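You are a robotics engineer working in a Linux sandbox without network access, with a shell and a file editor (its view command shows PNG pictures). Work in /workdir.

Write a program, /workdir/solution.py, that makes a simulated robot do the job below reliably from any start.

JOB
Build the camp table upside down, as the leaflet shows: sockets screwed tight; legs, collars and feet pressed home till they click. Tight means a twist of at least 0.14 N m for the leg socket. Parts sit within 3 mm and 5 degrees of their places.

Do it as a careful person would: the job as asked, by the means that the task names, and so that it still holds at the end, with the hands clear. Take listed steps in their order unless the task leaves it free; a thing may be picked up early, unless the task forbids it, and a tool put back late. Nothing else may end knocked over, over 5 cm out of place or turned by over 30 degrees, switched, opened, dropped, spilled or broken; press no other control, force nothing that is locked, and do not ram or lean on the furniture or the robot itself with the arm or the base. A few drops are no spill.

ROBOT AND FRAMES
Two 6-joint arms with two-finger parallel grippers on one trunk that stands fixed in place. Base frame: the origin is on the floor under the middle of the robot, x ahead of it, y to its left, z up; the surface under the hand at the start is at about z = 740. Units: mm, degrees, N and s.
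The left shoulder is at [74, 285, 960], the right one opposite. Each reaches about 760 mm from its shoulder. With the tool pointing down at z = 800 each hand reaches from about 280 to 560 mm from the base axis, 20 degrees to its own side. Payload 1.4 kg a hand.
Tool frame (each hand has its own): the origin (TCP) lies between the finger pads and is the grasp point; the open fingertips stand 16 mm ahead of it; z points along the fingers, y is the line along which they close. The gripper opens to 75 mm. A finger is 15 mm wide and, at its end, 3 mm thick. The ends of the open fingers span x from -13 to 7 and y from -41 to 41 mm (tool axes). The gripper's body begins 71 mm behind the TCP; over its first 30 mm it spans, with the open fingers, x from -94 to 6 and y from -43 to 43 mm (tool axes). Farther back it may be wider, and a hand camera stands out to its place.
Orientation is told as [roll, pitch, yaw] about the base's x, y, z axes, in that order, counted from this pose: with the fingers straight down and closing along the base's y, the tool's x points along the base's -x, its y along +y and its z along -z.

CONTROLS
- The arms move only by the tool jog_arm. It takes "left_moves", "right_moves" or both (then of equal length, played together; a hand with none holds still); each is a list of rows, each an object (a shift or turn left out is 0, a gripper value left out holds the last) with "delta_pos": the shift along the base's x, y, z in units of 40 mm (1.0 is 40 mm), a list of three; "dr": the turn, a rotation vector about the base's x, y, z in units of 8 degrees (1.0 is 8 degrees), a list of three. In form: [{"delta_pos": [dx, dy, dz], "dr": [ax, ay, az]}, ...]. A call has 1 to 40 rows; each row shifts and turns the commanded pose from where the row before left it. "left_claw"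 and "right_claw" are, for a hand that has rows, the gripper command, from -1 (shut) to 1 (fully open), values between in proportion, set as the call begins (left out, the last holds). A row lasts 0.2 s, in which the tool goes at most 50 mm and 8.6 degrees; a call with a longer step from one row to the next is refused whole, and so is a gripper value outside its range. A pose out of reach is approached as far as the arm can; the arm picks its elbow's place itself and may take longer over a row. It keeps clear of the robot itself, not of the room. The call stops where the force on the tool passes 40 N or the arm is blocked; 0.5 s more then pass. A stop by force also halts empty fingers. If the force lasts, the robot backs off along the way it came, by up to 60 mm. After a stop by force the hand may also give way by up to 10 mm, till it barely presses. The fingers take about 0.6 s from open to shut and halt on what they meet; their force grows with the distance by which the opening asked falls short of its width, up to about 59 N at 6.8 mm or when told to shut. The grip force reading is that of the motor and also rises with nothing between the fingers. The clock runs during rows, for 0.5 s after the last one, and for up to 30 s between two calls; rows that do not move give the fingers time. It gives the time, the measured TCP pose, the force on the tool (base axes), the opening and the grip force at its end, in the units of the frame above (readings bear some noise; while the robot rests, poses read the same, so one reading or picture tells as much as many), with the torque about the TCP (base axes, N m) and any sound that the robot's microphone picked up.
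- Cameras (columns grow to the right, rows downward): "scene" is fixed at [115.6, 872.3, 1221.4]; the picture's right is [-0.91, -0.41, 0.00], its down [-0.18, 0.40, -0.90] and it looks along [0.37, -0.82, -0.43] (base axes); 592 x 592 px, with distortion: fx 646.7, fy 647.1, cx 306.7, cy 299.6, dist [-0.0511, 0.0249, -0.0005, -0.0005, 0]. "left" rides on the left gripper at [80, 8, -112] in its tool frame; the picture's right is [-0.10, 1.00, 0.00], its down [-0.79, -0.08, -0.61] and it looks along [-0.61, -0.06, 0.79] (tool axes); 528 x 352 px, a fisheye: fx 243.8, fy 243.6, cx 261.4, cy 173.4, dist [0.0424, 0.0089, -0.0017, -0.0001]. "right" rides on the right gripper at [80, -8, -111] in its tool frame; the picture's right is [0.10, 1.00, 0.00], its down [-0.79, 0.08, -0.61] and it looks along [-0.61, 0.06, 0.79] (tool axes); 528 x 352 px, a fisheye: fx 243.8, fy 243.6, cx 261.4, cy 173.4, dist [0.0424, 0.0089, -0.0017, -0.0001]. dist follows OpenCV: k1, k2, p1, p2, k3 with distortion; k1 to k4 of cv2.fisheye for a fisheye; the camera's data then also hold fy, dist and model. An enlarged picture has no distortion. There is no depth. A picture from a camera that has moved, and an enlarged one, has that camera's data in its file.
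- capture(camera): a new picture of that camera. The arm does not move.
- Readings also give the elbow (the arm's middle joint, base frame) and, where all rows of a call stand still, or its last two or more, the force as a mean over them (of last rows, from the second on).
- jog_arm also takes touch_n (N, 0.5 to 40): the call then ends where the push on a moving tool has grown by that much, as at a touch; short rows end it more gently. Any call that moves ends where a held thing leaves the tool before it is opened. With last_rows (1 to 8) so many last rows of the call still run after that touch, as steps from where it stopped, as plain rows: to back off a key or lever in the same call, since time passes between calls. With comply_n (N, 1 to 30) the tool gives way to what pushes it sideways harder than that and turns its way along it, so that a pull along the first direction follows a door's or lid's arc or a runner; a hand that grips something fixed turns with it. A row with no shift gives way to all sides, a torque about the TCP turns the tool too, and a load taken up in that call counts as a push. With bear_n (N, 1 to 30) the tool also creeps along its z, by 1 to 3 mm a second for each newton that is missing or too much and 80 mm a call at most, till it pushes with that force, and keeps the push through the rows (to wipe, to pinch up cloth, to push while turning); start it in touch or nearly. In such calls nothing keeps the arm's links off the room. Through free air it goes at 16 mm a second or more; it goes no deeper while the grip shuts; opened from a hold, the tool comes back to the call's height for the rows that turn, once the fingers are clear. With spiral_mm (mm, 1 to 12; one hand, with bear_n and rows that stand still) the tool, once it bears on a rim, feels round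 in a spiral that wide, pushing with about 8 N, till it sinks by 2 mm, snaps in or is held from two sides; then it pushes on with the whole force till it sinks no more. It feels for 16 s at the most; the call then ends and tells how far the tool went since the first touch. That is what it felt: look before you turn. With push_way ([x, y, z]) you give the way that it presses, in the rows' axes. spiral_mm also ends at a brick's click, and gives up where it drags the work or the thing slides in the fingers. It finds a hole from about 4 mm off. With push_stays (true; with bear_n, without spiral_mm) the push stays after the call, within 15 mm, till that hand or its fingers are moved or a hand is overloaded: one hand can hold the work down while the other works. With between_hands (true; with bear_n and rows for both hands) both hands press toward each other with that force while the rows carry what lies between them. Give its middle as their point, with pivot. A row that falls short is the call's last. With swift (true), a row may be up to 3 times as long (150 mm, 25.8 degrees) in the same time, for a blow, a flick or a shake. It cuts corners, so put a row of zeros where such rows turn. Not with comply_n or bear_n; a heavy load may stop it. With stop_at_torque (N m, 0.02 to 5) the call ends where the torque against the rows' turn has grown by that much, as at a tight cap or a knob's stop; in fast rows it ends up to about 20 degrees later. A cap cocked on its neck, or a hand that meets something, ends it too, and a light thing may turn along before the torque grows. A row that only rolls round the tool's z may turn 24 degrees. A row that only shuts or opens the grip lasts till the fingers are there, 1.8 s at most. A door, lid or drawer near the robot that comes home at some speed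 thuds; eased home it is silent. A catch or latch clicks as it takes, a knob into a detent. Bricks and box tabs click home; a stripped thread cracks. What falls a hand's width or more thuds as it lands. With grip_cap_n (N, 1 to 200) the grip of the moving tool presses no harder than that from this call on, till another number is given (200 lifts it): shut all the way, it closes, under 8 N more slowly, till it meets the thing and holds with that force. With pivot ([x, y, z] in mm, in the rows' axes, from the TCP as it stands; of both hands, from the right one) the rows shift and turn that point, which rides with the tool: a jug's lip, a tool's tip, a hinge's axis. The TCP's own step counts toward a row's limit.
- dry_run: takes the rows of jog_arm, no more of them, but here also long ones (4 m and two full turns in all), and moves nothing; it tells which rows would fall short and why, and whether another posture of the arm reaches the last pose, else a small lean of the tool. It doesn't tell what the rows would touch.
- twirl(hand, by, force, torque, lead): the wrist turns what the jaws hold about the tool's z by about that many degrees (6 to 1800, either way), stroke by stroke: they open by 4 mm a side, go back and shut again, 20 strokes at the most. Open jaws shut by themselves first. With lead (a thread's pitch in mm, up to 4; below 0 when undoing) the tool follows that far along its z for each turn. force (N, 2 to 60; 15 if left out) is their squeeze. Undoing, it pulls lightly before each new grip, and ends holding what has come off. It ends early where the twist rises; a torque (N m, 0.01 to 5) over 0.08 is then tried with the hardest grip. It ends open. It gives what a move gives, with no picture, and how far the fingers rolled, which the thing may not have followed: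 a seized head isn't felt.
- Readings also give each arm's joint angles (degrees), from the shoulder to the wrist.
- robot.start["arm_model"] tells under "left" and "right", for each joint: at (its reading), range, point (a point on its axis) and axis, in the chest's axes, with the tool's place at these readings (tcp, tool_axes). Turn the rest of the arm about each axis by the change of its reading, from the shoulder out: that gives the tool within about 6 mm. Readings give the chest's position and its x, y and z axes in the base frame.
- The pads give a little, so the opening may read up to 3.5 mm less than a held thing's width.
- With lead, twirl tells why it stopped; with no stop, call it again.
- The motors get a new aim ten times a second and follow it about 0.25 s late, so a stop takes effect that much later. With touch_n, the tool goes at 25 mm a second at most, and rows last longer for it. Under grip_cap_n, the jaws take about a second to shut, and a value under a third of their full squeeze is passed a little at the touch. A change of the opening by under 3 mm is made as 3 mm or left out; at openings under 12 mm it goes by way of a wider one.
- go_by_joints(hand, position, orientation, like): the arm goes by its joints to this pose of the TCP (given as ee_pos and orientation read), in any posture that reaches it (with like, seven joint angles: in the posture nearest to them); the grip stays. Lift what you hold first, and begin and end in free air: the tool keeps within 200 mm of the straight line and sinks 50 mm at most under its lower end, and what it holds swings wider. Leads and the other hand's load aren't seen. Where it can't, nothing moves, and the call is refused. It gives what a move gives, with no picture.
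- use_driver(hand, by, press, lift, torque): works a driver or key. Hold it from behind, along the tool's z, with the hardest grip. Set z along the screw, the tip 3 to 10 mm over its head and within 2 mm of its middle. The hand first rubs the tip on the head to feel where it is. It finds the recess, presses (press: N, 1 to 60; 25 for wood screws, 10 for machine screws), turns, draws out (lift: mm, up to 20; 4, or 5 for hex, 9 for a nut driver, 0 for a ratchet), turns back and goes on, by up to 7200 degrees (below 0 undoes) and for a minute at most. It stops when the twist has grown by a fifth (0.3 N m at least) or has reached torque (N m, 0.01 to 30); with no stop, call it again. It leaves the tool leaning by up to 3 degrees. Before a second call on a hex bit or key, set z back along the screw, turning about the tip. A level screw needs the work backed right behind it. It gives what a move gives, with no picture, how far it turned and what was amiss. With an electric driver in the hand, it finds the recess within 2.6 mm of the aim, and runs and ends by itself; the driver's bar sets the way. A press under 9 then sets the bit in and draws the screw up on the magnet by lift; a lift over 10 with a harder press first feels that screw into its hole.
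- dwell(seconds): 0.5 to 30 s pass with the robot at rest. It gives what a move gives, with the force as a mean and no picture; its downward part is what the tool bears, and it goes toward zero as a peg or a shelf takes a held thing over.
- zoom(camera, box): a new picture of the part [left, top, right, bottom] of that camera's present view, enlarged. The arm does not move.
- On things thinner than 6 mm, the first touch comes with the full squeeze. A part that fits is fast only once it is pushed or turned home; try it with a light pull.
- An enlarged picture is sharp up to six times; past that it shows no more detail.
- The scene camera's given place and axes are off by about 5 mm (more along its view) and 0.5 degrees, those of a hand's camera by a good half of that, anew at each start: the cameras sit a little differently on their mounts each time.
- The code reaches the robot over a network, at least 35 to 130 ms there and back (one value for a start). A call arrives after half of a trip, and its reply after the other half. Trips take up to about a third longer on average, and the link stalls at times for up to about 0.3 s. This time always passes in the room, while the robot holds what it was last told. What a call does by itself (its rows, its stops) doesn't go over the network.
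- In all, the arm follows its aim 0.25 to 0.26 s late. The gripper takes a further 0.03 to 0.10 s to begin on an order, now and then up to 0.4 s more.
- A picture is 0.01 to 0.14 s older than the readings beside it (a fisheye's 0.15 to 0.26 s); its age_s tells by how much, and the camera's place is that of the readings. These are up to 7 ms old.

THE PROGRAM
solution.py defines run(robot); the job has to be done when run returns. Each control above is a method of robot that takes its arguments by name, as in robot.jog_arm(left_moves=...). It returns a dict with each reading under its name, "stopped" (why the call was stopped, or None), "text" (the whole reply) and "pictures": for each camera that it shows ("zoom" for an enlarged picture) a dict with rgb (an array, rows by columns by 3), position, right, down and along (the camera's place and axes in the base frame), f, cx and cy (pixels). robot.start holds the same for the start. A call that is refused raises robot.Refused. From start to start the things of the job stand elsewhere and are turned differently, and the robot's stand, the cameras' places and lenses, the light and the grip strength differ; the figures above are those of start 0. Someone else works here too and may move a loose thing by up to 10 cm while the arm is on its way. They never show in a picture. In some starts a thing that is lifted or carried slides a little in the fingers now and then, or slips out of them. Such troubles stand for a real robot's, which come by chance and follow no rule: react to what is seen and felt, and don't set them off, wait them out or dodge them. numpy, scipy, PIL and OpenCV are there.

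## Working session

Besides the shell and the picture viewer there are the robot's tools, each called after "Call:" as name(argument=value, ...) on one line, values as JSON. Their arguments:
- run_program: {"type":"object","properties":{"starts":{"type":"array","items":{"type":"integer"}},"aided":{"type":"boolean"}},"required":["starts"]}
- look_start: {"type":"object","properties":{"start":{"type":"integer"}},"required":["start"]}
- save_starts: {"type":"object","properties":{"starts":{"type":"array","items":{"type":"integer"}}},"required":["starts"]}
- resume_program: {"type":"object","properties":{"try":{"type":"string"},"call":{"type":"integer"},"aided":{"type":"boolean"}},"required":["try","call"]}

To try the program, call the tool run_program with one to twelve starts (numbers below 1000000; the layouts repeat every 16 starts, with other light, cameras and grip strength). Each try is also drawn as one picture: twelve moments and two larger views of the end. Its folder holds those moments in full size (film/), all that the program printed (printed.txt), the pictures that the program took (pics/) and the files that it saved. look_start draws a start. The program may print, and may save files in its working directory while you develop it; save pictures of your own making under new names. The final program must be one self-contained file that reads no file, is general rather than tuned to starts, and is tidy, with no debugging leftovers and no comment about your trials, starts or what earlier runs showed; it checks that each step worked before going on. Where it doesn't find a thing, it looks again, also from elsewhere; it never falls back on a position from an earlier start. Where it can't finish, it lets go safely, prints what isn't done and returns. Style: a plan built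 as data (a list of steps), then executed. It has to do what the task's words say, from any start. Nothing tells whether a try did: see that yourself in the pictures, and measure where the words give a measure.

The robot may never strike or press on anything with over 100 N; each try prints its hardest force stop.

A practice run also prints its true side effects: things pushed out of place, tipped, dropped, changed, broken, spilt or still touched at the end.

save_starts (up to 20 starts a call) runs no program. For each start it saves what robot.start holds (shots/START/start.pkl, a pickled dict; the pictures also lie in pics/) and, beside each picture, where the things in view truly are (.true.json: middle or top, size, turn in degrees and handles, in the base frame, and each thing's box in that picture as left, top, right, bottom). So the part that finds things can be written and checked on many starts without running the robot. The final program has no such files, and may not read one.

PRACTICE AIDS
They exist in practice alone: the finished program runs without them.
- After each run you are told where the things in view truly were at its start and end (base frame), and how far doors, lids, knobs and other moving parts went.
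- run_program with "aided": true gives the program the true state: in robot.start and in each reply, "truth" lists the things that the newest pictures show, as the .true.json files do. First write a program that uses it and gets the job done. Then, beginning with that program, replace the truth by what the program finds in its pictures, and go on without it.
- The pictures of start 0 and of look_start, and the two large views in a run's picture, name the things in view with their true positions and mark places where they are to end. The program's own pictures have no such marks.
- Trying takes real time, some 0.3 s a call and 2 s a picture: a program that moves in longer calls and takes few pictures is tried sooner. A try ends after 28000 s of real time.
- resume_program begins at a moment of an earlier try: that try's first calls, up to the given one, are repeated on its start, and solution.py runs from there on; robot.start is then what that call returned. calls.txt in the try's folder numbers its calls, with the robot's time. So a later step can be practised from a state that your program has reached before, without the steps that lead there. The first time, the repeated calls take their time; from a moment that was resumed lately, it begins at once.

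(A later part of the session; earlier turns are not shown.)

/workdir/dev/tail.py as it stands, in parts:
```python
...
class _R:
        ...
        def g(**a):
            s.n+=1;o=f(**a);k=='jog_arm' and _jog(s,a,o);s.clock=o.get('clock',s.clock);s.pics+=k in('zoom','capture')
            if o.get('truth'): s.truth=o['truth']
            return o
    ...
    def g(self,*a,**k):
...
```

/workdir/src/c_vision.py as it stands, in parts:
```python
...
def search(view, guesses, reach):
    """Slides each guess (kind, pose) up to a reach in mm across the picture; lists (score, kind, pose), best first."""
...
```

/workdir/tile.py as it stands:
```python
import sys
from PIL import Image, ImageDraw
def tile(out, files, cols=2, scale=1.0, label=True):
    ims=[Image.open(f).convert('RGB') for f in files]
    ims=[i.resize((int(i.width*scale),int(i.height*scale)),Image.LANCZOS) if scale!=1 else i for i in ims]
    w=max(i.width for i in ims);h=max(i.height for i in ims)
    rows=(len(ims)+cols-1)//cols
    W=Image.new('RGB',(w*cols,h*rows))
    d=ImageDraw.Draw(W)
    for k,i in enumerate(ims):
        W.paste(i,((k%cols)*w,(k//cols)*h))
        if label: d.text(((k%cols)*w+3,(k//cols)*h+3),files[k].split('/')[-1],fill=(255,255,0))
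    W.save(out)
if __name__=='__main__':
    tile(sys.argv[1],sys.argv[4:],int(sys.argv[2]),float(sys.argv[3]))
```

View /tmp/a.png

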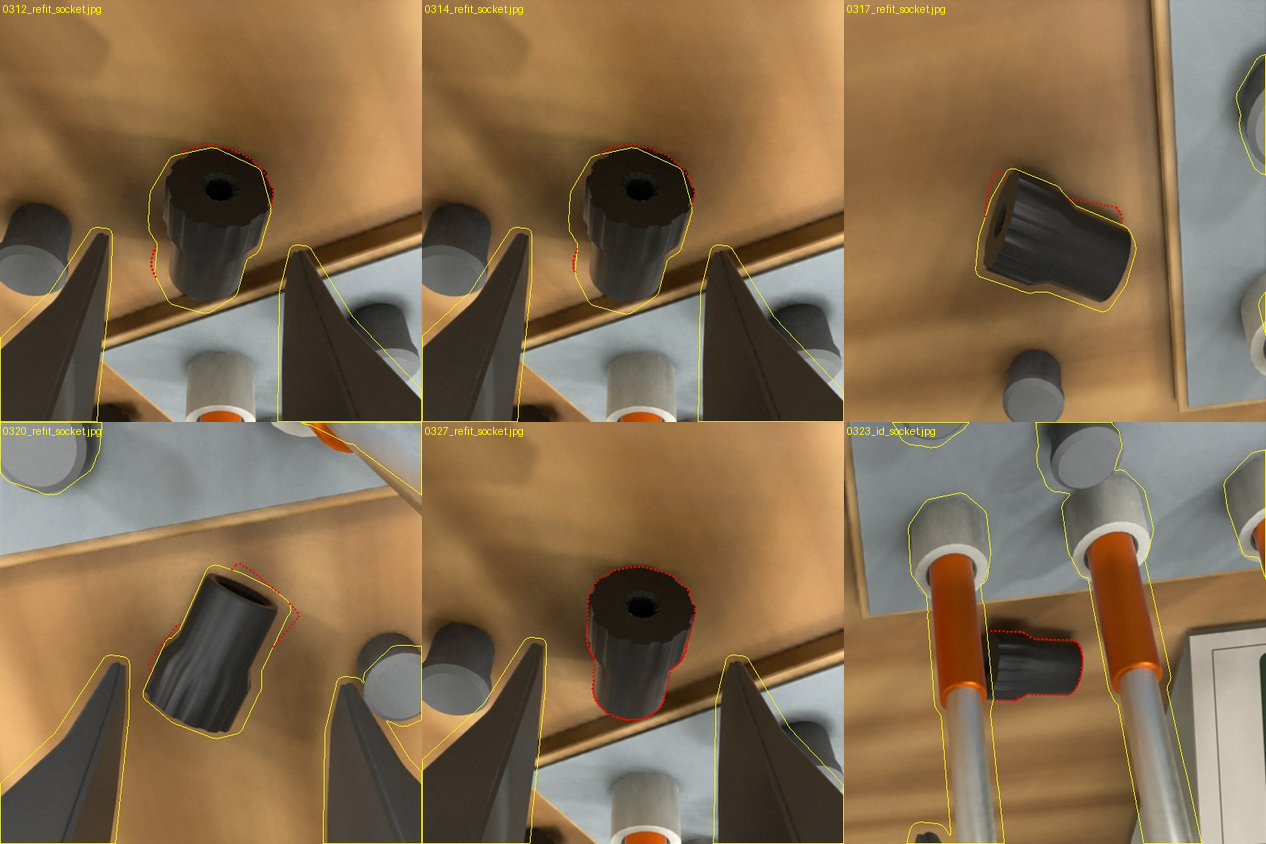

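```bash
cd /workdir; W=170 dev/o 028_start32 1130 1224 all | grep -v ' obs ' | grep -v 'fit leg' | head -90
```

```text
[1130 1936] seek [540.7 166.9 963.2]
[1131 1938] . seek [541.2 165.7 961.8] lag [-0.1 0.3 0. -0.4 1.2 -2.1] F [ 0.8 -0.3 0.6] Mz -0.03 w 21.5
[1132 1939] . seek [541. 167.9 961.1] lag [ 0.1 0.8 -0.1 -2. 0.1 -3.9] F [ 1.8 -0.3 1.1] Mz 0.04 w 21.5
[1133 1940] . seek [540.9 168.6 959.5] lag [ 0.1 1.1 0.1 -3.3 -0.3 -4.8] F [ 0.4 -0.3 -0.4] Mz 0.04 w 21.5
[1134 1941] . seek [540.9 167.6 957.2] lag [-0.2 0.4 0.1 -0.4 -0. 1.3] F [-0.6 -0.4 -1.1] Mz -0.02 w 21.5
[1134 1941] = True
[1134 1941] lower [540.7 166.9 949.2] -1
[1136 1943] = -0.58
[1136 1943] = [540.7 166.9 949.2]
[1136 1943] press [540.7 166.9 949.2]
[1137 1944] . press [540.6 166.9 947.9] lag [ 0.8 3.8 0.1 -10.6 3.1 -16.4] F [0.4 0.1 4.1] Mz -0.01 w 21.5
[1138 1946] . press [540.4 167.6 946.7] lag [ 1.9 7.2 0.1 -21.9 5.8 -32.2] F [0.1 0.1 4.8] Mz 0.0 w 21.5
[1139 1946] . press [540. 167.7 945.9] lag [ 3. 10.5 0.1 -33.6 9.3 -47.9] F [ 1.7 -0.4 8.6] Mz 0.05 w 21.5
[1140 1948] . press [538.5 166.8 944. ] lag [ 3.9 13.8 0.1 -44.9 14. -61. ] F [-3.2 1.6 11. ] Mz -0.08 w 21.5
[1141 1949] . press [538.1 167.6 942.4] lag [ 5. 17.2 0.1 -58. 17.2 -74.6] F [ 1.4 -0.4 13.8] Mz -0.01 w 21.5 heard: snap
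[1141 1949] = True
[1141 1949] release left <foot left 1> [546.6 165.7 921.1]
[1142 1950] . ease [540.9 166.9 947.4] lag [-0.3 1.2 -0.1 -2.8 0.7 -5.2] F [-0.2 0. 0.2] Mz -0.05 w 21.5
[1143 1952] . grip [540.7 167. 947.3] lag [-0.3 1.2 -0.1 -2.6 0.6 -5.1] F [-0.1 0.7 0.7] Mz -0.02 w 36.5
[1144 1953] CHECKPOINT cp19 pics 288 cpu 264
[1144 1953] perform foot/0
[1144 1953] press foot/0
[1144 1953] deliver foot/0
[1144 1953] route foot [ 520.2 -281.6 762.6] [M(right ga30+ w23 [-4.7 0. 26.5] S[480.9 -85.8 921.1]t0)] 1s
[1144 1953] grasp <foot board None> M(right ga30+ w23 [-4.7 0. 26.5] S[480.9 -85.8 921.1]t0)
[1145 1956] . grip [ 458. 9.6 1066.9] lag [ 0. -0.2 -0.3 1.2 -1.3 0.9] F [-1.4 -0.4 -0.8] Mz 0.01 w 36.5
[1148 1962] remeasure right <foot board None>
[1149 1962] refit foot [ 520.6 -281. 762.8] tilt 1.0 q0.97 v1.0 moved [ 0.1 -0.7 -0.6 0.5 0.7 0.2]
[1149 1962] = True
[1152 1969] . grip [ 517.9 -282. 778.3] lag [-0.4 0.3 0.4 -2.3 -0.3 -0.2] F [-3.3 -0.4 0.9] Mz 0.02 w 16.8
[1153 1971] place right <foot right None> S[480.9 -85.8 921.1]t0
[1155 1974] measure_hold right <foot right None>
[1156 1974] fit foot [477. -89.5 972.8] tilt 1.5 q0.44 n51 moved [-0.6 1.2 0. -0.1 0. -1.1]
[1157 1976] gauge right <foot right None> [<leg top 0>]
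[1161 1979] fit foot [477.2 -84.7 949.4] tilt 0.4 q0.54 n100 moved [ 0.7 -0.1 0. -2.9 -0.5 1.2]
[1161 1979] sd [ 7.9 6.9 14.9 2.4 2.1 7.1] eyes [-191. 206. 171.] [-110. -65. 80.]
[1165 1985] seek [479.7 -87. 961.7]
[1166 1986] . seek [482.3 -86.9 962.2] lag [-0.6 0.3 0. -2.6 -0.1 -3.9] F [ 0.1 -0.1 -0.1] Mz 0.02 w 16.8
[1167 1987] . seek [481.2 -86.2 961.8] lag [-0.9 0.8 0.1 -4.2 -1.4 -5.2] F [ 0.1 -0.1 0.5] Mz 0.03 w 16.8
[1168 1988] . seek [481.1 -85.6 961.7] lag [-0.8 1.6 0.2 -6.1 -2.9 -6.9] F [1.1 0.8 2.5] Mz 0.0 w 16.8
[1169 1989] . seek [481.4 -87.4 961.9] lag [-1.2 2.2 0.1 -8.3 -2.5 -8.7] F [1.1 0.4 2.1] Mz -0.02 w 16.8
[1170 1990] . seek [480.3 -85.4 961.9] lag [ -1.4 2.6 0. -9.5 -4.8 -10.4] F [3.1 1.7 3. ] Mz 0.05 w 16.8
[1171 1991] . seek [481.5 -87.2 961.7] lag [ -1.4 2.6 0.2 -10.5 -4. -10.2] F [ 0.3 -0.4 1. ] Mz 0.01 w 16.8
[1172 1992] . seek [479.9 -86.4 961.9] lag [ -1.4 2.8 0.2 -10.7 -4.1 -10.3] F [1.2 1.2 1.3] Mz 0.02 w 16.8
[1173 1994] . seek [480.4 -88.1 962.3] lag [ -1.6 2.7 -0.1 -11. -4. -10.6] F [4. 2.9 2.1] Mz -0.04 w 16.8
[1174 1994] . seek [479.5 -86.7 961.8] lag [ -1.6 2.8 0.2 -9.9 -3.3 -10.1] F [ 0.3 -0.9 1.4] Mz -0.01 w 16.8
[1175 1996] . seek [478.2 -88.3 961.4] lag [ -1.5 2.4 0. -10.1 -2.9 -9.7] F [0.9 0.7 0. ] Mz 0.0 w 16.8
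[1176 1997] . seek [478.5 -87.8 961. ] lag [-1.4 2.1 -0. -7.3 -2.9 -9.4] F [-0.8 -0.8 -0.2] Mz 0.02 w 16.8
[1177 1998] . seek [476.9 -86.3 960.7] lag [-1.2 1.8 -0.1 -6.9 -2.1 -9.1] F [0.1 0.4 0.9] Mz -0.01 w 16.8
[1177 1998] = False
[1178 1999] . ease [480.1 -86.6 962.7] lag [-0.5 0.6 -0.2 -3.2 0.2 -1.9] F [-2.2 -1.3 -0.8] Mz -0.04 w 16.8
[1180 2001] gauge right <foot right None> [<leg top 0>]
[1184 2003] fit foot [481.2 -85.3 952.1] tilt 0.7 q0.71 n93 moved [ 0.5 -0.1 -0.1 -0.2 0.5 1.7]
[1184 2003] sd [ 7.4 6.8 14.9 2.5 2.1 6.5] eyes [-196. 206. 169.] [-110. -64. 79.]
[1188 2008] seek [479.9 -87.3 960.1]
[1189 2009] . seek [480. -86.4 962. ] lag [-0.1 0.4 -0.1 -0.1 -0.8 -5.4] F [ 0.6 -0.5 4.1] Mz 0.02 w 16.8
[1190 2010] . seek [480.7 -87.6 961.7] lag [-0.4 1. -0. -2. -0.6 -6.8] F [ 0. -0.1 1.5] Mz 0.02 w 16.8
[1191 2012] . seek [480.2 -86.3 961.8] lag [-0.6 1.2 -0. -3. -2.2 -8.6] F [-0.9 0.2 0. ] Mz -0.02 w 16.8
[1192 2012] . seek [480.9 -87.7 961.3] lag [-0.9 1.8 -0. -4.9 -1.9 -9.8] F [-1.9 -1.8 3.7] Mz 0.01 w 16.8
[1193 2014] . seek [479.9 -86.4 961.4] lag [ -1. 2.1 0. -5.8 -3.5 -11.6] F [-0.6 -0.9 3.2] Mz 0.03 w 16.8
[1194 2015] . seek [480.8 -87.4 961.5] lag [ -1. 2.2 0.1 -6.1 -3.1 -11.7] F [-0.9 -0.5 2.5] Mz 0.04 w 16.8
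[1195 2016] . seek [480. -86.3 961.7] lag [ -1.1 2.3 0.2 -6.6 -3.6 -11.8] F [ 0.1 -0.3 3.2] Mz 0.02 w 16.8
[1196 2017] . seek [480.7 -88.1 961.7] lag [ -1.2 2.4 -0. -7.1 -3.6 -11.8] F [0.1 0.7 2. ] Mz 0.02 w 16.8
[1197 2018] . seek [480.3 -86.4 961.4] lag [ -1. 2.3 -0.1 -6.5 -3.3 -11.6] F [ 0. -0.5 2.9] Mz -0.06 w 16.8
[1198 2019] . seek [480.5 -87.2 961.7] lag [ -1.1 2.4 0.3 -8.7 -4.1 -11.8] F [0.9 0.7 3.4] Mz 0.01 w 16.8
[1199 2020] . seek [480.7 -87.4 961.5] lag [ -1.2 2.3 0.1 -7. -4.2 -11.6] F [-0.1 0.2 2.3] Mz -0.01 w 16.8
[1200 2021] . seek [479.4 -85.8 961.7] lag [ -1.2 2.7 0.2 -8.1 -3.9 -11.8] F [ 0.4 -0.4 2.6] Mz 0.06 w 16.8
[1200 2021] = False
[1201 2022] . ease [482.1 -85.2 965.6] lag [-0.3 0.8 0. -2.8 -0.5 -3.9] F [4.4 2.1 1.6] Mz -0.03 w 16.8
[1202 2024] gauge right <foot right None> [<leg top 0>]
[1206 2025] fit foot [479.7 -84.8 949.4] tilt 0.7 q0.72 n94 moved [ 0.4 0.3 -0.1 -0.7 0.7 0.1]
[1206 2025] sd [ 7.2 6.5 14.9 2.4 2.1 6.5] eyes [-194. 206. 172.] [-109. -63. 80.]
[1210 2030] seek [480.4 -87.8 960.1]
[1211 2032] . seek [481.4 -86.7 961.7] lag [ 0.1 0.4 0.2 -1. -1. -5.2] F [-0.3 0.8 3.9] Mz 0.03 w 16.8
[1212 2033] . seek [481.7 -88.1 961.7] lag [-0.2 1.1 0.1 -2.9 -0.8 -6.9] F [-0.5 -0.4 3.8] Mz -0.03 w 16.8
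[1213 2034] . seek [481.1 -86.8 961.7] lag [-0.4 1.4 0.2 -4.1 -2.3 -8.7] F [-0.5 -1. 1.4] Mz 0.01 w 16.8
[1214 2035] . seek [481.7 -88. 961.5] lag [ -0.8 2.4 0.2 -6.2 -2.2 -10.1] F [1.2 1. 4. ] Mz -0.01 w 16.8
[1215 2036] . seek [481.2 -87.3 961.6] lag [ -0.9 2.5 0. -7.7 -3.4 -11.9] F [1.5 1.5 3.4] Mz -0.02 w 16.8
[1216 2037] . seek [481.6 -87.9 961.6] lag [ -1. 2.6 0.3 -8. -3. -11.8] F [-0.7 -1.2 1.7] Mz -0.03 w 16.8
[1217 2038] . seek [480.7 -86.9 961.9] lag [ -0.9 2.6 0.3 -8.5 -3.4 -12.1] F [2.1 0.8 3.1] Mz 0.0 w 16.8
[1218 2039] . seek [481.6 -88.5 961.7] lag [ -0.9 2.9 0.3 -9.3 -3.6 -11.8] F [0.9 1.1 3.2] Mz -0.01 w 16.8
[1219 2040] . seek [480.6 -86.5 961.3] lag [ -1. 2.9 0.3 -8.3 -3.7 -11.5] F [-0.9 -1. 1.6] Mz 0.03 w 16.8
[1220 2041] . seek [480.7 -88.3 961.8] lag [ -1. 3. 0.3 -10.2 -3.7 -11.9] F [0.7 0. 1.7] Mz 0.02 w 16.8
[1221 2042] . seek [481.2 -88.5 961.7] lag [ -0.8 2.5 0.3 -8.6 -3.4 -11.8] F [-1. 0.4 1.8] Mz -0.02 w 16.8
[1222 2043] . seek [479.6 -86.6 961.8] lag [ -1.1 2.9 0.2 -9.4 -3.2 -11.8] F [1.3 0.2 2.5] Mz 0.0 w 16.8
[1222 2043] = False
[1223 2044] . ease [481.8 -87.5 965. ] lag [ 0.2 0.6 0.2 -2.2 1. -3.2] F [-0.9 0.5 -0.6] Mz -0.01 w 16.8
[1223 2044] SETBACK the foot didn't go on
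[1223 2044] FAILED _perform2 foot/0 the foot didn't go on
[1223 2044] recover
```

```bash
cd /workdir; cat > /tmp/f.py <<'E'
import re,glob,sys
kind=sys.argv[1]
for f in sorted(glob.glob('runs/028_start*/out.txt')):
    L=open(f).read().split('\n');cur=None
    for i,l in enumerate(L):
        if ' grasp <' in l: g=l; cur=kind in l.split('>')[0]
        if cur and re.search(r'\] +seek ',l):
            z0=float(re.findall(r'[-\d.]+',l.split('seek')[1])[2]);zs=[];j=i+1
            while '. seek' in L[j]:
                zs.append(float(re.findall(r'[-\d.]+',L[j].split('seek')[1])[2])-z0);w=L[j].split(' w ')[1].split()[0];j+=1
            print(f[9:16],l.split()[0],re.sub(' +',' ',g.split('M(')[1])[:34],'w',w,L[j].split('=')[-1],len(zs),'zmin %.1f'%min(zs),'zmed %.1f'%sorted(zs)[len(zs)//2])
E
python /tmp/f.py foot | awk '{k=$1 $3 $4 $5 $(NF-6) $(NF-5); if(k!=p) print; p=k}' | head -80
```

```text
start32 [1130 left ga40+ w23 [-6.1 0. 25.6] S[54 w 21.5  True 4 zmin -6.0 zmed -2.1
start32 [1165 right ga30+ w23 [-4.7 0. 26.5] S[4 w 16.8  False 12 zmin -1.0 zmed 0.1
start32 [1260 left ga20+ w23 [-3.2 0. 27.2] S[38 w 21.8  True 6 zmin -6.6 zmed -1.0
start32 [1299 right ga20+ w23 [-3.2 0. 27.2] S[3 w 21.5  True 3 zmin -6.8 zmed -5.0
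start32 [1331 right ga30+ w23 [-4.7 0. 26.5] S[4 w 21.8  True 10 zmin -6.2 zmed 1.0
start33 [1282 left ga40+ w23 [-6.1 0. 25.6] S[53 w 21.3  True 4 zmin -5.1 zmed -3.4
start33 [1316 right ga30+ w23 [-4.7 0. 26.5] S[4 w 16.3  False 12 zmin -2.8 zmed -2.4
start33 [1406 left ga40+ w23 [-6.1 0. 25.6] S[36 w 16.5  False 12 zmin -1.6 zmed -1.3
start33 [1495 right ga30+ w23 [-4.7 0. 26.5] S[4 w 16.5  False 12 zmin -2.8 zmed -2.3
start33 [1586 left ga30+ w23 [-4.7 0. 26.5] S[36 w 16.7  False 12 zmin -1.8 zmed 0.5
start33 [1670 left ga40+ w23 [-6.1 0. 25.6] S[47 w 16.7  False 12 zmin -2.2 zmed -2.0
start33 [1758 left ga20+ w23 [-3.2 0. 27.2] S[36 w 17.1  False 12 zmin -2.6 zmed -2.4
start33 [1777 left ga20+ w23 [-3.2 0. 27.2] S[36 w 21.5  True 9 zmin -6.5 zmed -2.1
start34 [1016 left ga50+ w23 [-7.3 0. 25.3] S[62 w 21.6  True 3 zmin -5.3 zmed -5.2
start34 [1059 right ga50+ w23 [-7.3 0. 25.3] S[4 w 17.0  False 12 zmin -0.7 zmed -0.4
start34 [1147 right ga20+ w23 [-3.2 0. 27.2] S[  w 16.7  False 12 zmin -2.0 zmed -1.6
start34 [1232 left ga30+ w23 [-3. 0. 29.2] S[454 w 17.0  False 12 zmin -0.1 zmed 0.1
start34 [1318 right ga20+ w23 [-0.7 0. 24.9] S[  w 17.0  False 12 zmin -1.3 zmed -1.0
start34 [1339 right ga20+ w23 [-0.7 0. 24.9] S[  w 16.7  False 12 zmin -1.4 zmed -1.1
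start34 [1406 left ga20+ w23 [-3.2 0. 23.4] S[45 w 17.3  False 12 zmin -2.6 zmed -0.2
start34 [1445 left ga20+ w23 [-3.2 0. 23.4] S[45 w 17.0  False 12 zmin 0.3 zmed 0.7
start34 [1494 right ga20+ w23 [-3.2 0. 23.4] S[  w 16.7  False 12 zmin -2.5 zmed -2.2
start35 [1154 left ga40+ w23 [-6.1 0. 25.6] S[58 w 21.5  True 5 zmin -8.7 zmed -2.5
start35 [1192 right ga30+ w23 [-4.7 0. 26.5] S[  w 17.0  False 12 zmin -0.6 zmed -0.2
start35 [1288 right ga40+ w23 [-6.1 0. 25.6] S[4 w 17.0  False 12 zmin -0.2 zmed 0.2
start35 [1375 right ga20+ w23 [-3.2 0. 27.2] S[3 w 21.1  True 5 zmin -4.7 zmed -1.9
start35 [1412 right ga40+ w23 [-3.9 0. 27.6] S[  w 16.6  False 12 zmin -1.9 zmed -1.5
start35 [1432 right ga40+ w23 [-3.9 0. 27.6] S[  w 17.0  False 12 zmin 1.0 zmed 1.2
start35 [1452 right ga40+ w23 [-3.9 0. 27.6] S[  w 16.6  False 12 zmin 0.8 zmed 1.4
start35 [1500 right ga40+ w23 [-6.1 0. 25.6] S[4 w 21.8  True 3 zmin -11.5 zmed -7.8
start35 [1533 right ga30+ w23 [-4.7 0. 26.5] S[  w 21.5  True 3 zmin -6.1 zmed -4.9
start37 [1242 left ga30+ w23 [-3. 0. 29.2] S[532 w 17.3  False 12 zmin -0.1 zmed 0.5
start37 [1264 left ga30+ w23 [-3. 0. 29.2] S[532 w 16.9  False 12 zmin 0.0 zmed 0.3
start37 [1329 left ga30+ w23 [-4.7 0. 26.5] S[47 w 21.2  True 3 zmin -7.0 zmed -5.2
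start37 [1375 left ga40+ w23 [-6.1 0. 25.6] S[30 w 16.9  False 12 zmin -2.2 zmed -0.5
start37 [1460 left ga30+ w23 [-4.7 0. 26.5] S[53 w 21.2  True 4 zmin -5.8 zmed -3.1
start37 [1500 left ga50+ w23 [-7.3 0. 25.3] S[30 w 17.3  False 12 zmin -2.7 zmed -2.5
start37 [1585 left ga20+ w23 [-3.2 0. 27.2] S[30 w 17.3  False 12 zmin 0.9 zmed 1.1
start37 [1624 left ga20+ w23 [-3.2 0. 27.2] S[30 w 16.9  False 12 zmin 1.0 zmed 1.1
start38 [1661 left ga20+ w23 [-3.2 0. 27.2] S[39 w 16.6  False 12 zmin 6.1 zmed 6.6
start38 [1723 left ga40+ w23 [-6.1 0. 25.6] S[58 w 16.4  False 12 zmin -0.1 zmed 0.4
start39 [1036 right ga40+ w23 [-6.1 0. 25.6] S[4 w 16.8  False 12 zmin -2.6 zmed -1.8
start39 [1133 right ga30+ w23 [-4.7 0. 26.5] S[  w 16.8  False 12 zmin 0.3 zmed 0.6
start39 [1215 right ga30+ w23 [-3. 0. 29.2] S[ 5 w 16.4  False 12 zmin -1.4 zmed -0.7
start39 [1309 left ga30+ w23 [-3. 0. 29.2] S[487 w 16.8  False 12 zmin -0.2 zmed 0.0
start39 [1395 right ga10+ w23 [-1.6 0. 27.6] S[  w 16.8  False 12 zmin 1.3 zmed 1.5
start39 [1482 right ga30+ w23 [-3. 0. 29.2] S[ 5 w 21.2  True 2 zmin -5.2 zmed -5.0
start39 [1515 left ga40+ w23 [-3.9 0. 27.6] S[48 w 16.4  False 12 zmin -2.4 zmed -2.2
start39 [1609 right ga30+ w23 [-4.7 0. 26.5] S[  w 16.8  False 12 zmin -1.9 zmed -1.7
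start40 [900 left ga50+ w23 [-7.3 0. 25.3] S[56 w 21.4  True 8 zmin -4.3 zmed 0.0
start40 [955 right ga40+ w23 [-6.1 0. 25.6] S[5 w 17.2  False 12 zmin -0.8 zmed -0.2
start41 [1162 left ga40+ w23 [-6.1 0. 25.6] S[47 w 21.5  True 3 zmin -3.8 zmed -3.7
start41 [1197 right ga20+ w23 [-3.2 0. 27.2] S[4 w 16.5  False 12 zmin -0.7 zmed -0.4
start41 [1285 right ga10+ w23 [-1.6 0. 27.6] S[2 w 16.8  False 12 zmin 0.3 zmed 0.8
start41 [1369 right ga20+ w23 [-3.2 0. 27.2] S[4 w 21.0  True 2 zmin -5.9 zmed -4.4
start41 [1416 right ga20+ w23 [-3.2 0. 27.2] S[2 w 21.5  True 4 zmin -4.8 zmed -2.3
start42 [1261 left ga40+ w23 [-6.1 0. 25.6] S[56 w 21.5  True 2 zmin -6.0 zmed -4.5
start42 [1297 right ga30+ w23 [-4.7 0. 26.5] S[4 w 21.5  True 2 zmin -6.6 zmed -4.5
start42 [1348 right ga50+ w23 [-7.3 0. 25.3] S[4 w 21.8  True 9 zmin -6.6 zmed -0.5
start42 [1387 right ga20+ w23 [-3.2 0. 27.2] S[3 w 21.5  True 4 zmin -5.7 zmed -2.2
start43 [1215 left ga50+ w23 [-7.3 0. 25.3] S[53 w 21.2  True 5 zmin -7.2 zmed -3.0
start43 [1257 right ga20+ w23 [-3.2 0. 27.2] S[  w 21.6  True 3 zmin -3.5 zmed -3.3
start43 [1293 right ga40+ w23 [-6.1 0. 25.6] S[3 w 17.0  False 12 zmin -2.5 zmed -1.8
start43 [1388 right ga20+ w23 [-3.2 0. 27.2] S[3 w 21.6  True 3 zmin -9.5 zmed -6.4
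start43 [1422 right ga40+ w23 [-6.1 0. 25.6] S[3 w 21.2  True 5 zmin -10.4 zmed -3.1
```

```bash
cd /workdir; ls runs/028_start32/dbg | grep -E '^(11[0-9][0-9]|12[0-9][0-9])_' | tr '\n' ' '; python tile.py /tmp/a.png 3 0.8 runs/028_start32/dbg/1156_meas* runs/028_start32/dbg/1161_gauge* runs/028_start32/dbg/1184_gauge* runs/028_start32/dbg/112*_gauge_foot*_0.jpg
```

```text
1116_refit_foot.jpg 1123_measure_hold_foot_105_0.jpg 1128_anchored_leg_106_0.jpg 1128_anchored_leg_107_0.jpg 1128_gauge_foot_108_0.jpg 1128_gauge_foot_108_1.jpg 1149_refit_foot.jpg 1156_measure_hold_foot_109_0.jpg 1161_anchored_leg_110_0.jpg 1161_anchored_leg_111_0.jpg 1161_gauge_foot_112_0.jpg 1161_gauge_foot_112_1.jpg 1184_anchored_leg_113_0.jpg 1184_anchored_leg_114_0.jpg 1184_gauge_foot_115_0.jpg 1184_gauge_foot_115_1.jpg 1206_anchored_leg_116_0.jpg 1206_anchored_leg_117_0.jpg 1206_gauge_foot_118_0.jpg 1206_gauge_foot_118_1.jpg 1229_measure_hold_foot_119_0.jpg 1242_refit_foot.jpg 1250_measure_hold_foot_120_0.jpg 1255_anchored_leg_121_0.jpg 1255_anchored_leg_122_0.jpg 1255_gauge_foot_123_0.jpg 1255_gauge_foot_123_1.jpg 1282_refit_foot.jpg 1291_measure_hold_foot_124_0.jpg 1296_anchored_leg_125_0.jpg 1296_anchored_leg_126_0.jpg 1296_gauge_foot_127_0.jpg 1296_gauge_foot_127_1.jpg 
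```

View /tmp/a.png

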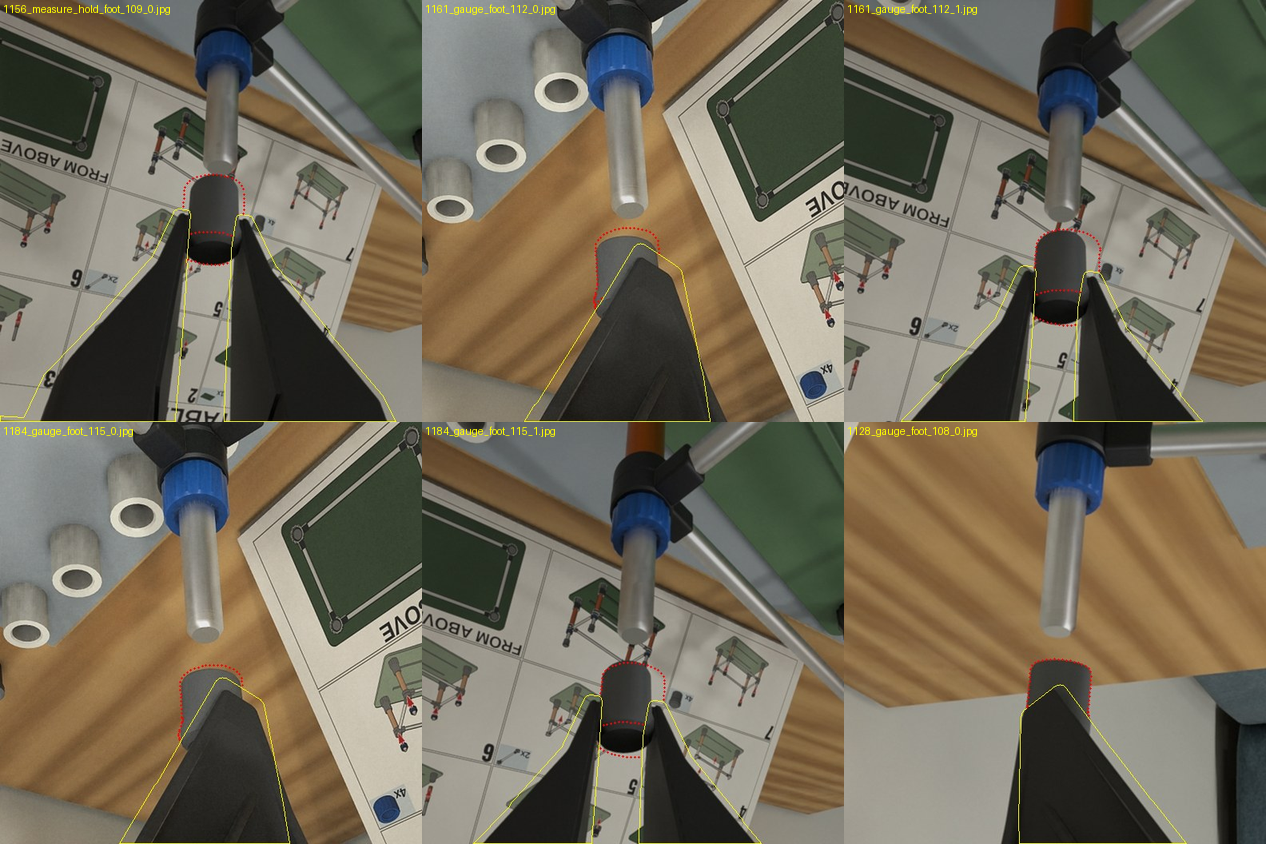

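```bash
cd /workdir; W=170 dev/o 028_start33 120 161 | head -50;  W=170 dev/o 028_start35 105 142 | head -40; ls runs/028_start33/dbg | grep -E '^01[3-6]' | tr '\n' ' '; ls runs/028_start35/dbg | grep -E '^01[1-4]' | tr '\n' ' '
```

```text
[123 292] place right <socket right None> S[ 436.4 -189.4 769.3]t96
[126 296] fit socket [ 436.4 -182.9 811.2] tilt 97.0 q0.96 n73 moved [-0.2 0. 0.1 -0. -1. -0.1]
[127 298] lower [ 436.3 -181.6 777.1] -1
[131 303] route socket [ 436.3 -169.7 766.9] [M(left ga50- w24 [ 7.3 0. 38.5] S[522.4 230.9 758.2]t0)] 0s
[131 303] grasp <socket board None> M(left ga50- w24 [ 7.3 0. 38.5] S[522.4 230.9 758.2]t0)
[135 314] remeasure left <socket board None>
[136 314] refit socket [ 434.5 -170.9 766.3] tilt 96.4 q0.86 v1.0 moved [ 0. -0. 0.6 -1.9 -1.5 -0.5]
[144 325] place left <socket left None> S[522.4 230.9 758.2]t0
[147 330] fit socket [519.7 224.3 823.6] tilt 0.7 q0.82 n61 moved [-0.3 0.1 0. -0.2 -0.4 -1.7]
[148 332] gauge left <socket left None> [<stud top 1>]
[152 338] fit stud [522.1 233. 769.7] tilt 0.0 q0.72 n25 moved [-0. -0. -0. -0.5 1.6 1. ]
[152 338] fit stud [522.6 231.4 768.7] tilt 0.0 q0.00 n0 moved [0. 0. 0. 0. 0. 0.]
[152 338] fit socket [523.8 232.3 786. ] tilt 0.5 q0.96 n27 moved [0.6 0.3 0. 0.1 0.1 3.1]
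[152 338] sd [ 9. 11.4 15. 16.6 18.4 9.2] eyes [-285. -295. 36.]
[155 340] fit stud [522.2 233.1 769.7] tilt 0.0 q0.71 n26 moved [-0. -0. -0. -0.4 1.6 1. ]
[155 340] fit stud [522.6 231.5 768.6] tilt 0.0 q0.00 n0 moved [0. 0. 0. 0. 0. 0.]
[155 340] fit stud [522.3 233.1 769.8] tilt 0.0 q0.70 n26 moved [-0. -0. -0. -0.3 1.6 1.2]
[155 340] fit socket [523.9 232.4 786.2] tilt 0.7 q0.98 n53 moved [0.8 0.2 0. 0. 0.1 3.2]
[155 340] sd [ 7.1 9.6 15. 16.4 18.3 6.9] eyes [-286. -295. 36.] [-284. -297. 35.]
[158 345] fit stud [522.2 233.1 769.7] tilt 0.0 q0.71 n25 moved [-0. -0. -0. -0.5 1.6 1.1]
[158 345] fit stud [522.7 231.5 768.6] tilt 0.0 q0.00 n0 moved [0. 0. 0. 0. 0. 0.]
[158 345] fit stud [522.4 233.1 769.8] tilt 0.0 q0.71 n26 moved [-0. -0. -0. -0.3 1.6 1.2]
[158 345] fit stud [522. 232.8 770.1] tilt 0.0 q0.42 n6 moved [-0. 0. -0. -0.7 1.3 1.6]
[158 345] fit socket [523.9 232.4 786.1] tilt 0.7 q0.98 n53 moved [0.8 0.2 0. 0. 0.1 3.2]
[158 345] sd [ 7.1 9.6 15. 16.4 18.3 6.9] eyes [-286. -295. 36.] [-284. -297. 35.] [ -98. -390. 74.]
[161 348] fit stud [522.2 233.1 769.7] tilt 0.0 q0.71 n26 moved [-0. -0. -0. -0.5 1.6 1.1]
[161 348] fit stud [522.7 231.5 768.5] tilt 0.0 q0.00 n0 moved [0. 0. 0. 0. 0. 0.]
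[161 348] fit stud [522.4 233.1 769.8] tilt 0.0 q0.70 n26 moved [-0. -0. -0. -0.3 1.6 1.3]
[161 348] fit stud [523.9 231.7 769.1] tilt 0.0 q0.35 n7 moved [-0. -0. -0. 1.2 0.1 0.6]
[161 348] fit stud [522.1 232.9 770.1] tilt 0.0 q0.67 n9 moved [-0. -0. -0. -0.6 1.3 1.6]
[161 348] fit socket [523.9 232.4 786.1] tilt 0.7 q0.98 n53 moved [ 0.8 0.2 0. -0. 0.2 3.2]
[161 348] sd [ 7.1 9.6 15. 16.4 18.3 6.9] eyes [-286. -295. 36.] [-284. -297. 35.] [ -98. -392. 70.]
[161 348] SETBACK the socket and its seat can't be made out
[161 348] FAILED _perform2 socket/1 the socket and its seat can't be made out
[161 348] recover
[161 348] free_hand left
[106 275] place right <socket right None> S[ 388.6 -256.3 765.7]t96
[109 282] fit socket [ 389.2 -249. 806.4] tilt 100.9 q0.93 n100 moved [-5.1 0. -0.1 -0. 2.2 -2.2]
[110 284] lower [ 388.2 -251.3 776.2] -1
[114 289] route socket [ 388.1 -236.4 763.2] [M(left ga50- w24 [ 7.3 0. 38.5] S[566.7 143.7 754.5]t0)] 0s
[114 289] grasp <socket board None> M(left ga50- w24 [ 7.3 0. 38.5] S[566.7 143.7 754.5]t0)
[118 301] remeasure left <socket board None>
[119 301] refit socket [ 387.5 -238.8 763.7] tilt 96.3 q0.82 v1.0 moved [ 0.1 0. 1.2 -0.9 -2.1 -0.6]
[125 310] place left <socket left None> S[566.7 143.7 754.5]t0
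[128 316] fit socket [559.7 134.8 821.5] tilt 1.1 q0.81 n64 moved [ 0.3 -0.4 0. -0.3 0. -0.7]
[129 317] gauge left <socket left None> [<stud top 1>]
[133 321] fit stud [565.7 145.8 768.9] tilt 0.0 q0.85 n27 moved [ 0. 0. 0. -0.9 2.4 1.4]
[133 321] fit stud [566.6 143.4 767.5] tilt 0.0 q0.00 n0 moved [0. 0. 0. 0. 0. 0.]
[133 321] fit socket [566.1 145.5 780.1] tilt 0.3 q1.00 n33 moved [ 0. 0. -0.1 -0.3 0.8 0.9]
[133 321] sd [12.1 9.1 14.9 6.8 21.7 11.9] eyes [ -89. -371. 146.]
[136 326] fit stud [565.6 145.7 769. ] tilt 0.0 q0.89 n27 moved [ 0. 0. 0. -0.9 2.2 1.4]
[136 326] fit stud [566.6 143.5 767.6] tilt 0.0 q0.00 n0 moved [0. 0. 0. 0. 0. 0.]
[136 326] fit stud [566.6 143.9 768.1] tilt 0.0 q0.20 n7 moved [0. 0. 0. 0.1 0.5 0.5]
[136 326] fit socket [566.1 145.6 780.2] tilt 0.2 q1.00 n33 moved [ 0. 0. -0.1 -0.4 0.8 0.8]
[136 326] sd [12.1 9.1 14.9 6.8 21.7 11.9] eyes [ -89. -371. 146.]
[139 331] fit stud [565.6 145.4 769.1] tilt 0.0 q0.89 n27 moved [ 0. 0. 0. -1. 2. 1.2]
[139 331] fit stud [566.6 143.4 768. ] tilt 0.0 q0.00 n0 moved [0. 0. 0. 0. 0. 0.]
[139 331] fit stud [566.3 143.8 768.1] tilt 0.0 q0.16 n7 moved [ 0. 0. 0. -0.3 0.4 0.1]
[139 331] fit stud [566.5 144.4 769.5] tilt 0.0 q0.76 n25 moved [ 0. -0. 0. -0.1 1. 1.6]
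[139 331] fit socket [566.4 146. 780.4] tilt 0.2 q0.84 n82 moved [-0. -0.4 -0. -0.3 1.3 0.7]
[139 331] sd [ 9.9 7.1 14.9 5.1 17.3 7.8] eyes [ -90. -371. 146.] [-100. -400. 42.]
[142 334] fit stud [565.6 145.4 769.1] tilt 0.0 q0.89 n27 moved [ 0. 0. 0. -1. 2. 1.2]
[142 334] fit stud [566.6 143.4 767.9] tilt 0.0 q0.00 n0 moved [0. 0. 0. 0. 0. 0.]
[142 334] fit stud [566.3 143.8 768.1] tilt 0.0 q0.16 n7 moved [ 0. 0. 0. -0.2 0.4 0.2]
[142 334] fit stud [566.5 144.4 769.6] tilt 0.0 q0.71 n26 moved [ 0. 0. 0. -0. 1. 1.6]
[142 334] fit stud [566.3 145.2 769.1] tilt 0.0 q0.89 n27 moved [ 0. 0. 0. -0.3 1.8 1.2]
[142 334] fit socket [566.5 146.1 780.4] tilt 0.2 q0.88 n115 moved [ 0. -0.4 -0.1 -0.3 1.4 0.7]
[142 334] sd [ 9. 6.2 14.8 4.9 16.4 7.3] eyes [ -90. -372. 146.] [-100. -400. 42.] [ -90. -369. 146.]
[142 334] SETBACK the socket and its seat can't be made out
[142 334] FAILED _perform2 socket/1 the socket and its seat can't be made out
[142 334] recover
[142 334] free_hand left
0136_refit_socket.jpg 0147_measure_hold_socket_10_0.jpg 0152_anchored_stud_11_0.jpg 0152_anchored_stud_12_0.jpg 0152_gauge_socket_13_0.jpg 0155_anchored_stud_14_0.jpg 0155_anchored_stud_15_0.jpg 0155_anchored_stud_16_0.jpg 0155_gauge_socket_17_0.jpg 0155_gauge_socket_17_1.jpg 0158_anchored_stud_18_0.jpg 0158_anchored_stud_19_0.jpg 0158_anchored_stud_20_0.jpg 0158_anchored_stud_21_0.jpg 0158_gauge_socket_22_0.jpg 0158_gauge_socket_22_1.jpg 0158_gauge_socket_22_2.jpg 0161_anchored_stud_23_0.jpg 0161_anchored_stud_24_0.jpg 0161_anchored_stud_25_0.jpg 0161_anchored_stud_26_0.jpg 0161_anchored_stud_27_0.jpg 0161_gauge_socket_28_0.jpg 0161_gauge_socket_28_1.jpg 0161_gauge_socket_28_2.jpg 0167_measure_hold_socket_29_0.jpg 0119_refit_socket.jpg 0128_measure_hold_socket_10_0.jpg 0133_anchored_stud_11_0.jpg 0133_anchored_stud_12_0.jpg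 0133_gauge_socket_13_0.jpg 0136_anchored_stud_14_0.jpg 0136_anchored_stud_15_0.jpg 0136_anchored_stud_16_0.jpg 0136_gauge_socket_17_0.jpg 0139_anchored_stud_18_0.jpg 0139_anchored_stud_19_0.jpg 0139_anchored_stud_20_0.jpg 0139_anchored_stud_21_0.jpg 0139_gauge_socket_22_0.jpg 0139_gauge_socket_22_1.jpg 0142_anchored_stud_23_0.jpg 0142_anchored_stud_24_0.jpg 0142_anchored_stud_25_0.jpg 0142_anchored_stud_26_0.jpg 0142_anchored_stud_27_0.jpg 0142_gauge_socket_28_0.jpg 0142_gauge_socket_28_1.jpg 0142_gauge_socket_28_2.jpg 0148_measure_hold_socket_29_0.jpg 
```

```bash
cd /workdir; python tile.py /tmp/a.png 4 0.6 runs/028_start33/dbg/0147_m* runs/028_start33/dbg/0161_anchored_stud_2[3467]* runs/028_start35/dbg/0128_m* runs/028_start35/dbg/0142_anchored_stud_2[3-7]*;  W=250 dev/o 028_start33 148 158 all | grep -v fit | head -20
```

```text
[148 332] gauge left <socket left None> [<stud top 1>]
[150 338] obs r True tool/top moved [ 0.1 -0. 0.1 -0.3 0.9 1.1] top [ -0.2 437.1 101.7] board [ -0.2 437.2 103.7 751.5]
[152 338] sd [ 9. 11.4 15. 16.6 18.4 9.2] eyes [-285. -295. 36.]
[154 340] obs r True tool/top moved [-0. 0.1 0.1 -0.6 0.3 -0.2] top [ -0.2 437.2 101.8] board [ -0.1 437.3 103.8 751.4]
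[155 340] sd [ 7.1 9.6 15. 16.4 18.3 6.9] eyes [-286. -295. 36.] [-284. -297. 35.]
[157 345] obs r True tool/top moved [ 0.1 0.1 0.1 -0.5 0.5 0.5] top [ -0.2 437.2 101.8] board [ -0.2 437.3 103.8 751.4]
[158 345] sd [ 7.1 9.6 15. 16.4 18.3 6.9] eyes [-286. -295. 36.] [-284. -297. 35.] [ -98. -390. 74.]
```

View /tmp/a.png

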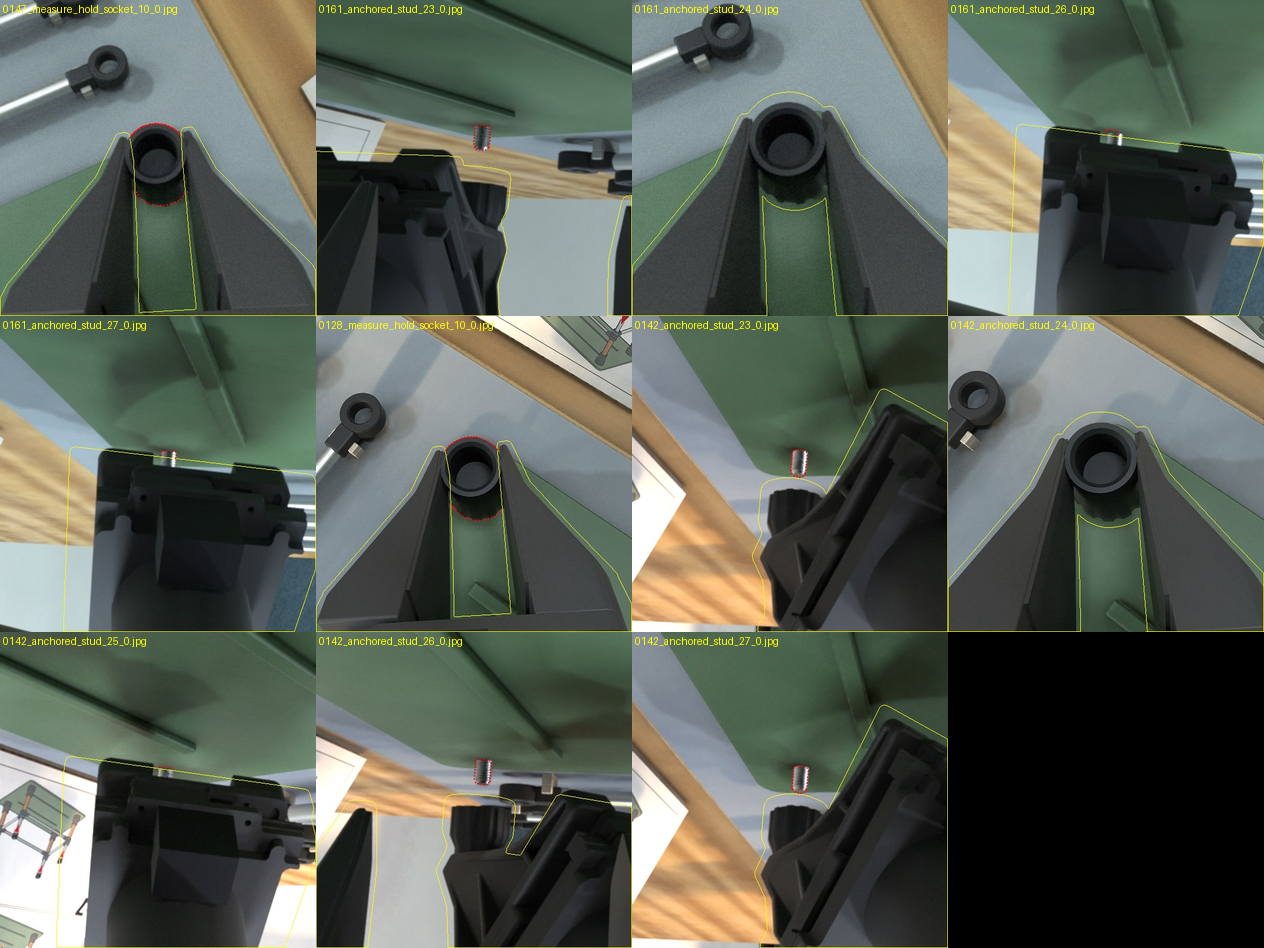

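```bash
cd /workdir; for x in "33 557" "34 430" "35 435" "37 377" "37 934" "37 980" "43 1010" "41 1470"; do set -- $x; echo == $1; W=150 dev/o 028_start$1 $(($2-30)) $2 | grep -e 'grasp' -e ' sd ' -e 'fit [slcf][oh]' -e 'fit long' | tail -5; done
```

```text
== 33
[551 1096] sd [15. 15. 15. 25. 25. 25.] eyes [-279. -287. 77.] [ -97. -388. 77.]
[554 1100] fit socket [543.3 206.9 782.7] tilt 0.6 q0.00 n0 moved [0. 0. 0. 0. 0. 0.]
[554 1100] sd [15. 15. 15. 25. 25. 25.] eyes [-279. -287. 77.] [ -97. -388. 77.] [-280. -287. 76.]
[557 1105] fit socket [543.3 207. 782.7] tilt 0.6 q0.00 n0 moved [0. 0. 0. 0. 0. 0.]
[557 1105] sd [15. 15. 15. 25. 25. 25.] eyes [-279. -287. 77.] [ -97. -388. 77.] [-280. -287. 76.]
== 34
[424 854] sd [11.8 8.1 15. 2.6 20.9 10.4] eyes [ 3. 399. 111.] [-283. 296. 77.]
[427 858] fit socket [ 571. -122.4 783.8] tilt 0.5 q0.66 n83 moved [-0.2 0.3 0. 0.4 3.7 -0.3]
[427 858] sd [10.9 7.5 14.9 2.4 11.2 7. ] eyes [ 3. 397. 110.] [-283. 294. 76.] [-99. 400. 41.]
[430 862] fit socket [ 571.1 -122.6 783.9] tilt 0.5 q0.66 n83 moved [-0.3 -0.1 -0. 1.4 4.6 -0.4]
[430 862] sd [10.9 7.4 14.9 2.5 11.2 7. ] eyes [ 3. 397. 110.] [-99. 400. 41.] [-284. 294. 77.]
== 35
[429 878] sd [ 9.8 5.6 14.9 2.1 10. 7.2] eyes [ 9. 372. 180.] [-99. 405. 38.]
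[432 883] fit socket [ 528.8 -114.2 784.2] tilt 0.9 q0.84 n89 moved [-0.5 1.2 0.1 -0.9 0.3 -0.7]
[432 883] sd [ 9.9 5.6 14.9 2.1 10. 7.2] eyes [ 9. 372. 180.] [-99. 405. 38.]
[435 886] fit socket [ 528.9 -114.1 784.3] tilt 0.9 q0.84 n89 moved [-0.5 1.2 0.1 -0.8 0.4 -0.8]
[435 886] sd [ 9.9 5.6 14.9 2.1 10. 7.2] eyes [ 9. 372. 180.] [-99. 405. 38.] [-281. 296. 76.]
== 37
[349 739] refit socket [425. -66.4 767.3] tilt 96.2 q0.86 v1.0 moved [0.1 0.2 0.3 2.1 1. 0.8]
[356 752] fit socket [334.5 102.2 819.5] tilt 0.6 q0.79 n60 moved [ 1. -0.8 0. -0.4 -0. -0.8]
[362 759] fit socket [340.4 101.5 781.9] tilt 0.7 q0.91 n71 moved [-0.5 -0.4 -0.4 0.2 -1.6 1.1]
[362 759] sd [ 9. 6.1 14.6 8.2 13.1 11.4] eyes [ 158. -253. 148.]
== 37
[926 1829] sd [1.3 5.7 0.7 1.9 2.3 4.7] eyes [-261. -270. 142.] [-262. -271. 142.] [ 6. -330. 60.] [ 5. -332. 59.]
[930 1834] fit long brace [506.6 213.8 951.4] tilt 2.7 q0.35 n904 moved [ 2.8 -0.4 0.3 0. 2. 0.3]
[930 1834] sd [1.1 5.1 0.8 2.1 2. 3.8] eyes [-260. -271. 141.] [-261. -272. 141.] [ 7. -331. 59.] [ 6. -333. 58.] [-237. -243. -57.] [-237. -244. -57.
[934 1838] fit long brace [507.3 213.1 952. ] tilt 3.0 q0.36 n950 moved [ 3. -0.5 -0.3 0.6 1.3 0.8]
[934 1838] sd [1.1 4.8 0.7 1.9 1.9 3.6] eyes [-261. -271. 141.] [-262. -272. 140.] [ 6. -330. 58.] [ 5. -332. 58.] [-238. -243. -58.] [-238. -244. -58
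== 37
[972 1891] sd [1.6 5.7 1. 3.7 3.7 4.8] eyes [-261. -271. 142.] [-262. -272. 141.] [ -80. -328. -0.] [ -82. -332. -1.]
[976 1895] fit long brace [508.5 216.3 953.7] tilt 4.1 q0.28 n695 moved [ 0.9 -3.7 -0.4 0.4 3.1 2.3]
[976 1895] sd [1.3 5.3 0.9 3.2 3.3 3.9] eyes [-263. -273. 142.] [-264. -274. 141.] [ -82. -330. 0.] [ -84. -334. -1.] [-235. -245. -59.] [-234. -246. 
[980 1899] fit long brace [506.4 214.2 954. ] tilt 3.2 q0.31 n949 moved [ 0.7 -2.8 -1. -1.7 0.9 2.5]
[980 1899] sd [1.3 5.2 0.4 1.6 2.7 3.5] eyes [-261. -271. 142.] [-263. -272. 141.] [ -80. -327. 0.] [ -82. -331. -1.] [-234. -243. -59.] [-232. -244. 
== 43
[1004 1728] sd [11.6 11.6 14.9 10.5 5.9 13.6] eyes [-109. -56. 97.]
[1007 1731] fit collar [ 462.2 -137.9 947. ] tilt 1.5 q0.83 n66 moved [ 0.6 -1.4 0. -4.3 -5.4 -1.4]
[1007 1731] sd [11.6 11.6 14.9 10.4 5.8 13.6] eyes [-109. -56. 97.]
[1010 1734] fit collar [ 462.2 -137.9 947. ] tilt 1.5 q0.83 n66 moved [ 0.6 -1.4 0. -4.3 -5.4 -1.4]
[1010 1734] sd [11.6 11.6 14.9 10.4 5.8 13.6] eyes [-109. -56. 97.]
== 41
[1454 2604] sd [ 7.9 10. 15. 2.5 2.3 6.4] eyes [ 25. -142. 45.] [-263. 83. 78.]
[1462 2611] fit foot [312.3 255.5 947.8] tilt 1.1 q0.40 n187 moved [-0.4 0.8 -0.1 0.2 0.3 -1.4]
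[1462 2611] sd [ 6.1 9.2 14.9 2.3 2. 4.7] eyes [-290. 62. 92.] [ 25. -143. 45.] [-262. 82. 78.] [-230. 144. 75.]
[1470 2621] fit foot [312.4 255.2 947.8] tilt 1.2 q0.39 n233 moved [-0.8 0.5 0. 0.4 -0.1 -1.4]
[1470 2621] sd [ 5.6 9. 14.9 2.3 1.7 4.3] eyes [-290. 62. 92.] [ 25. -143. 45.] [-263. 82. 78.] [-230. 144. 75.] [-263. 82. 79.]
```

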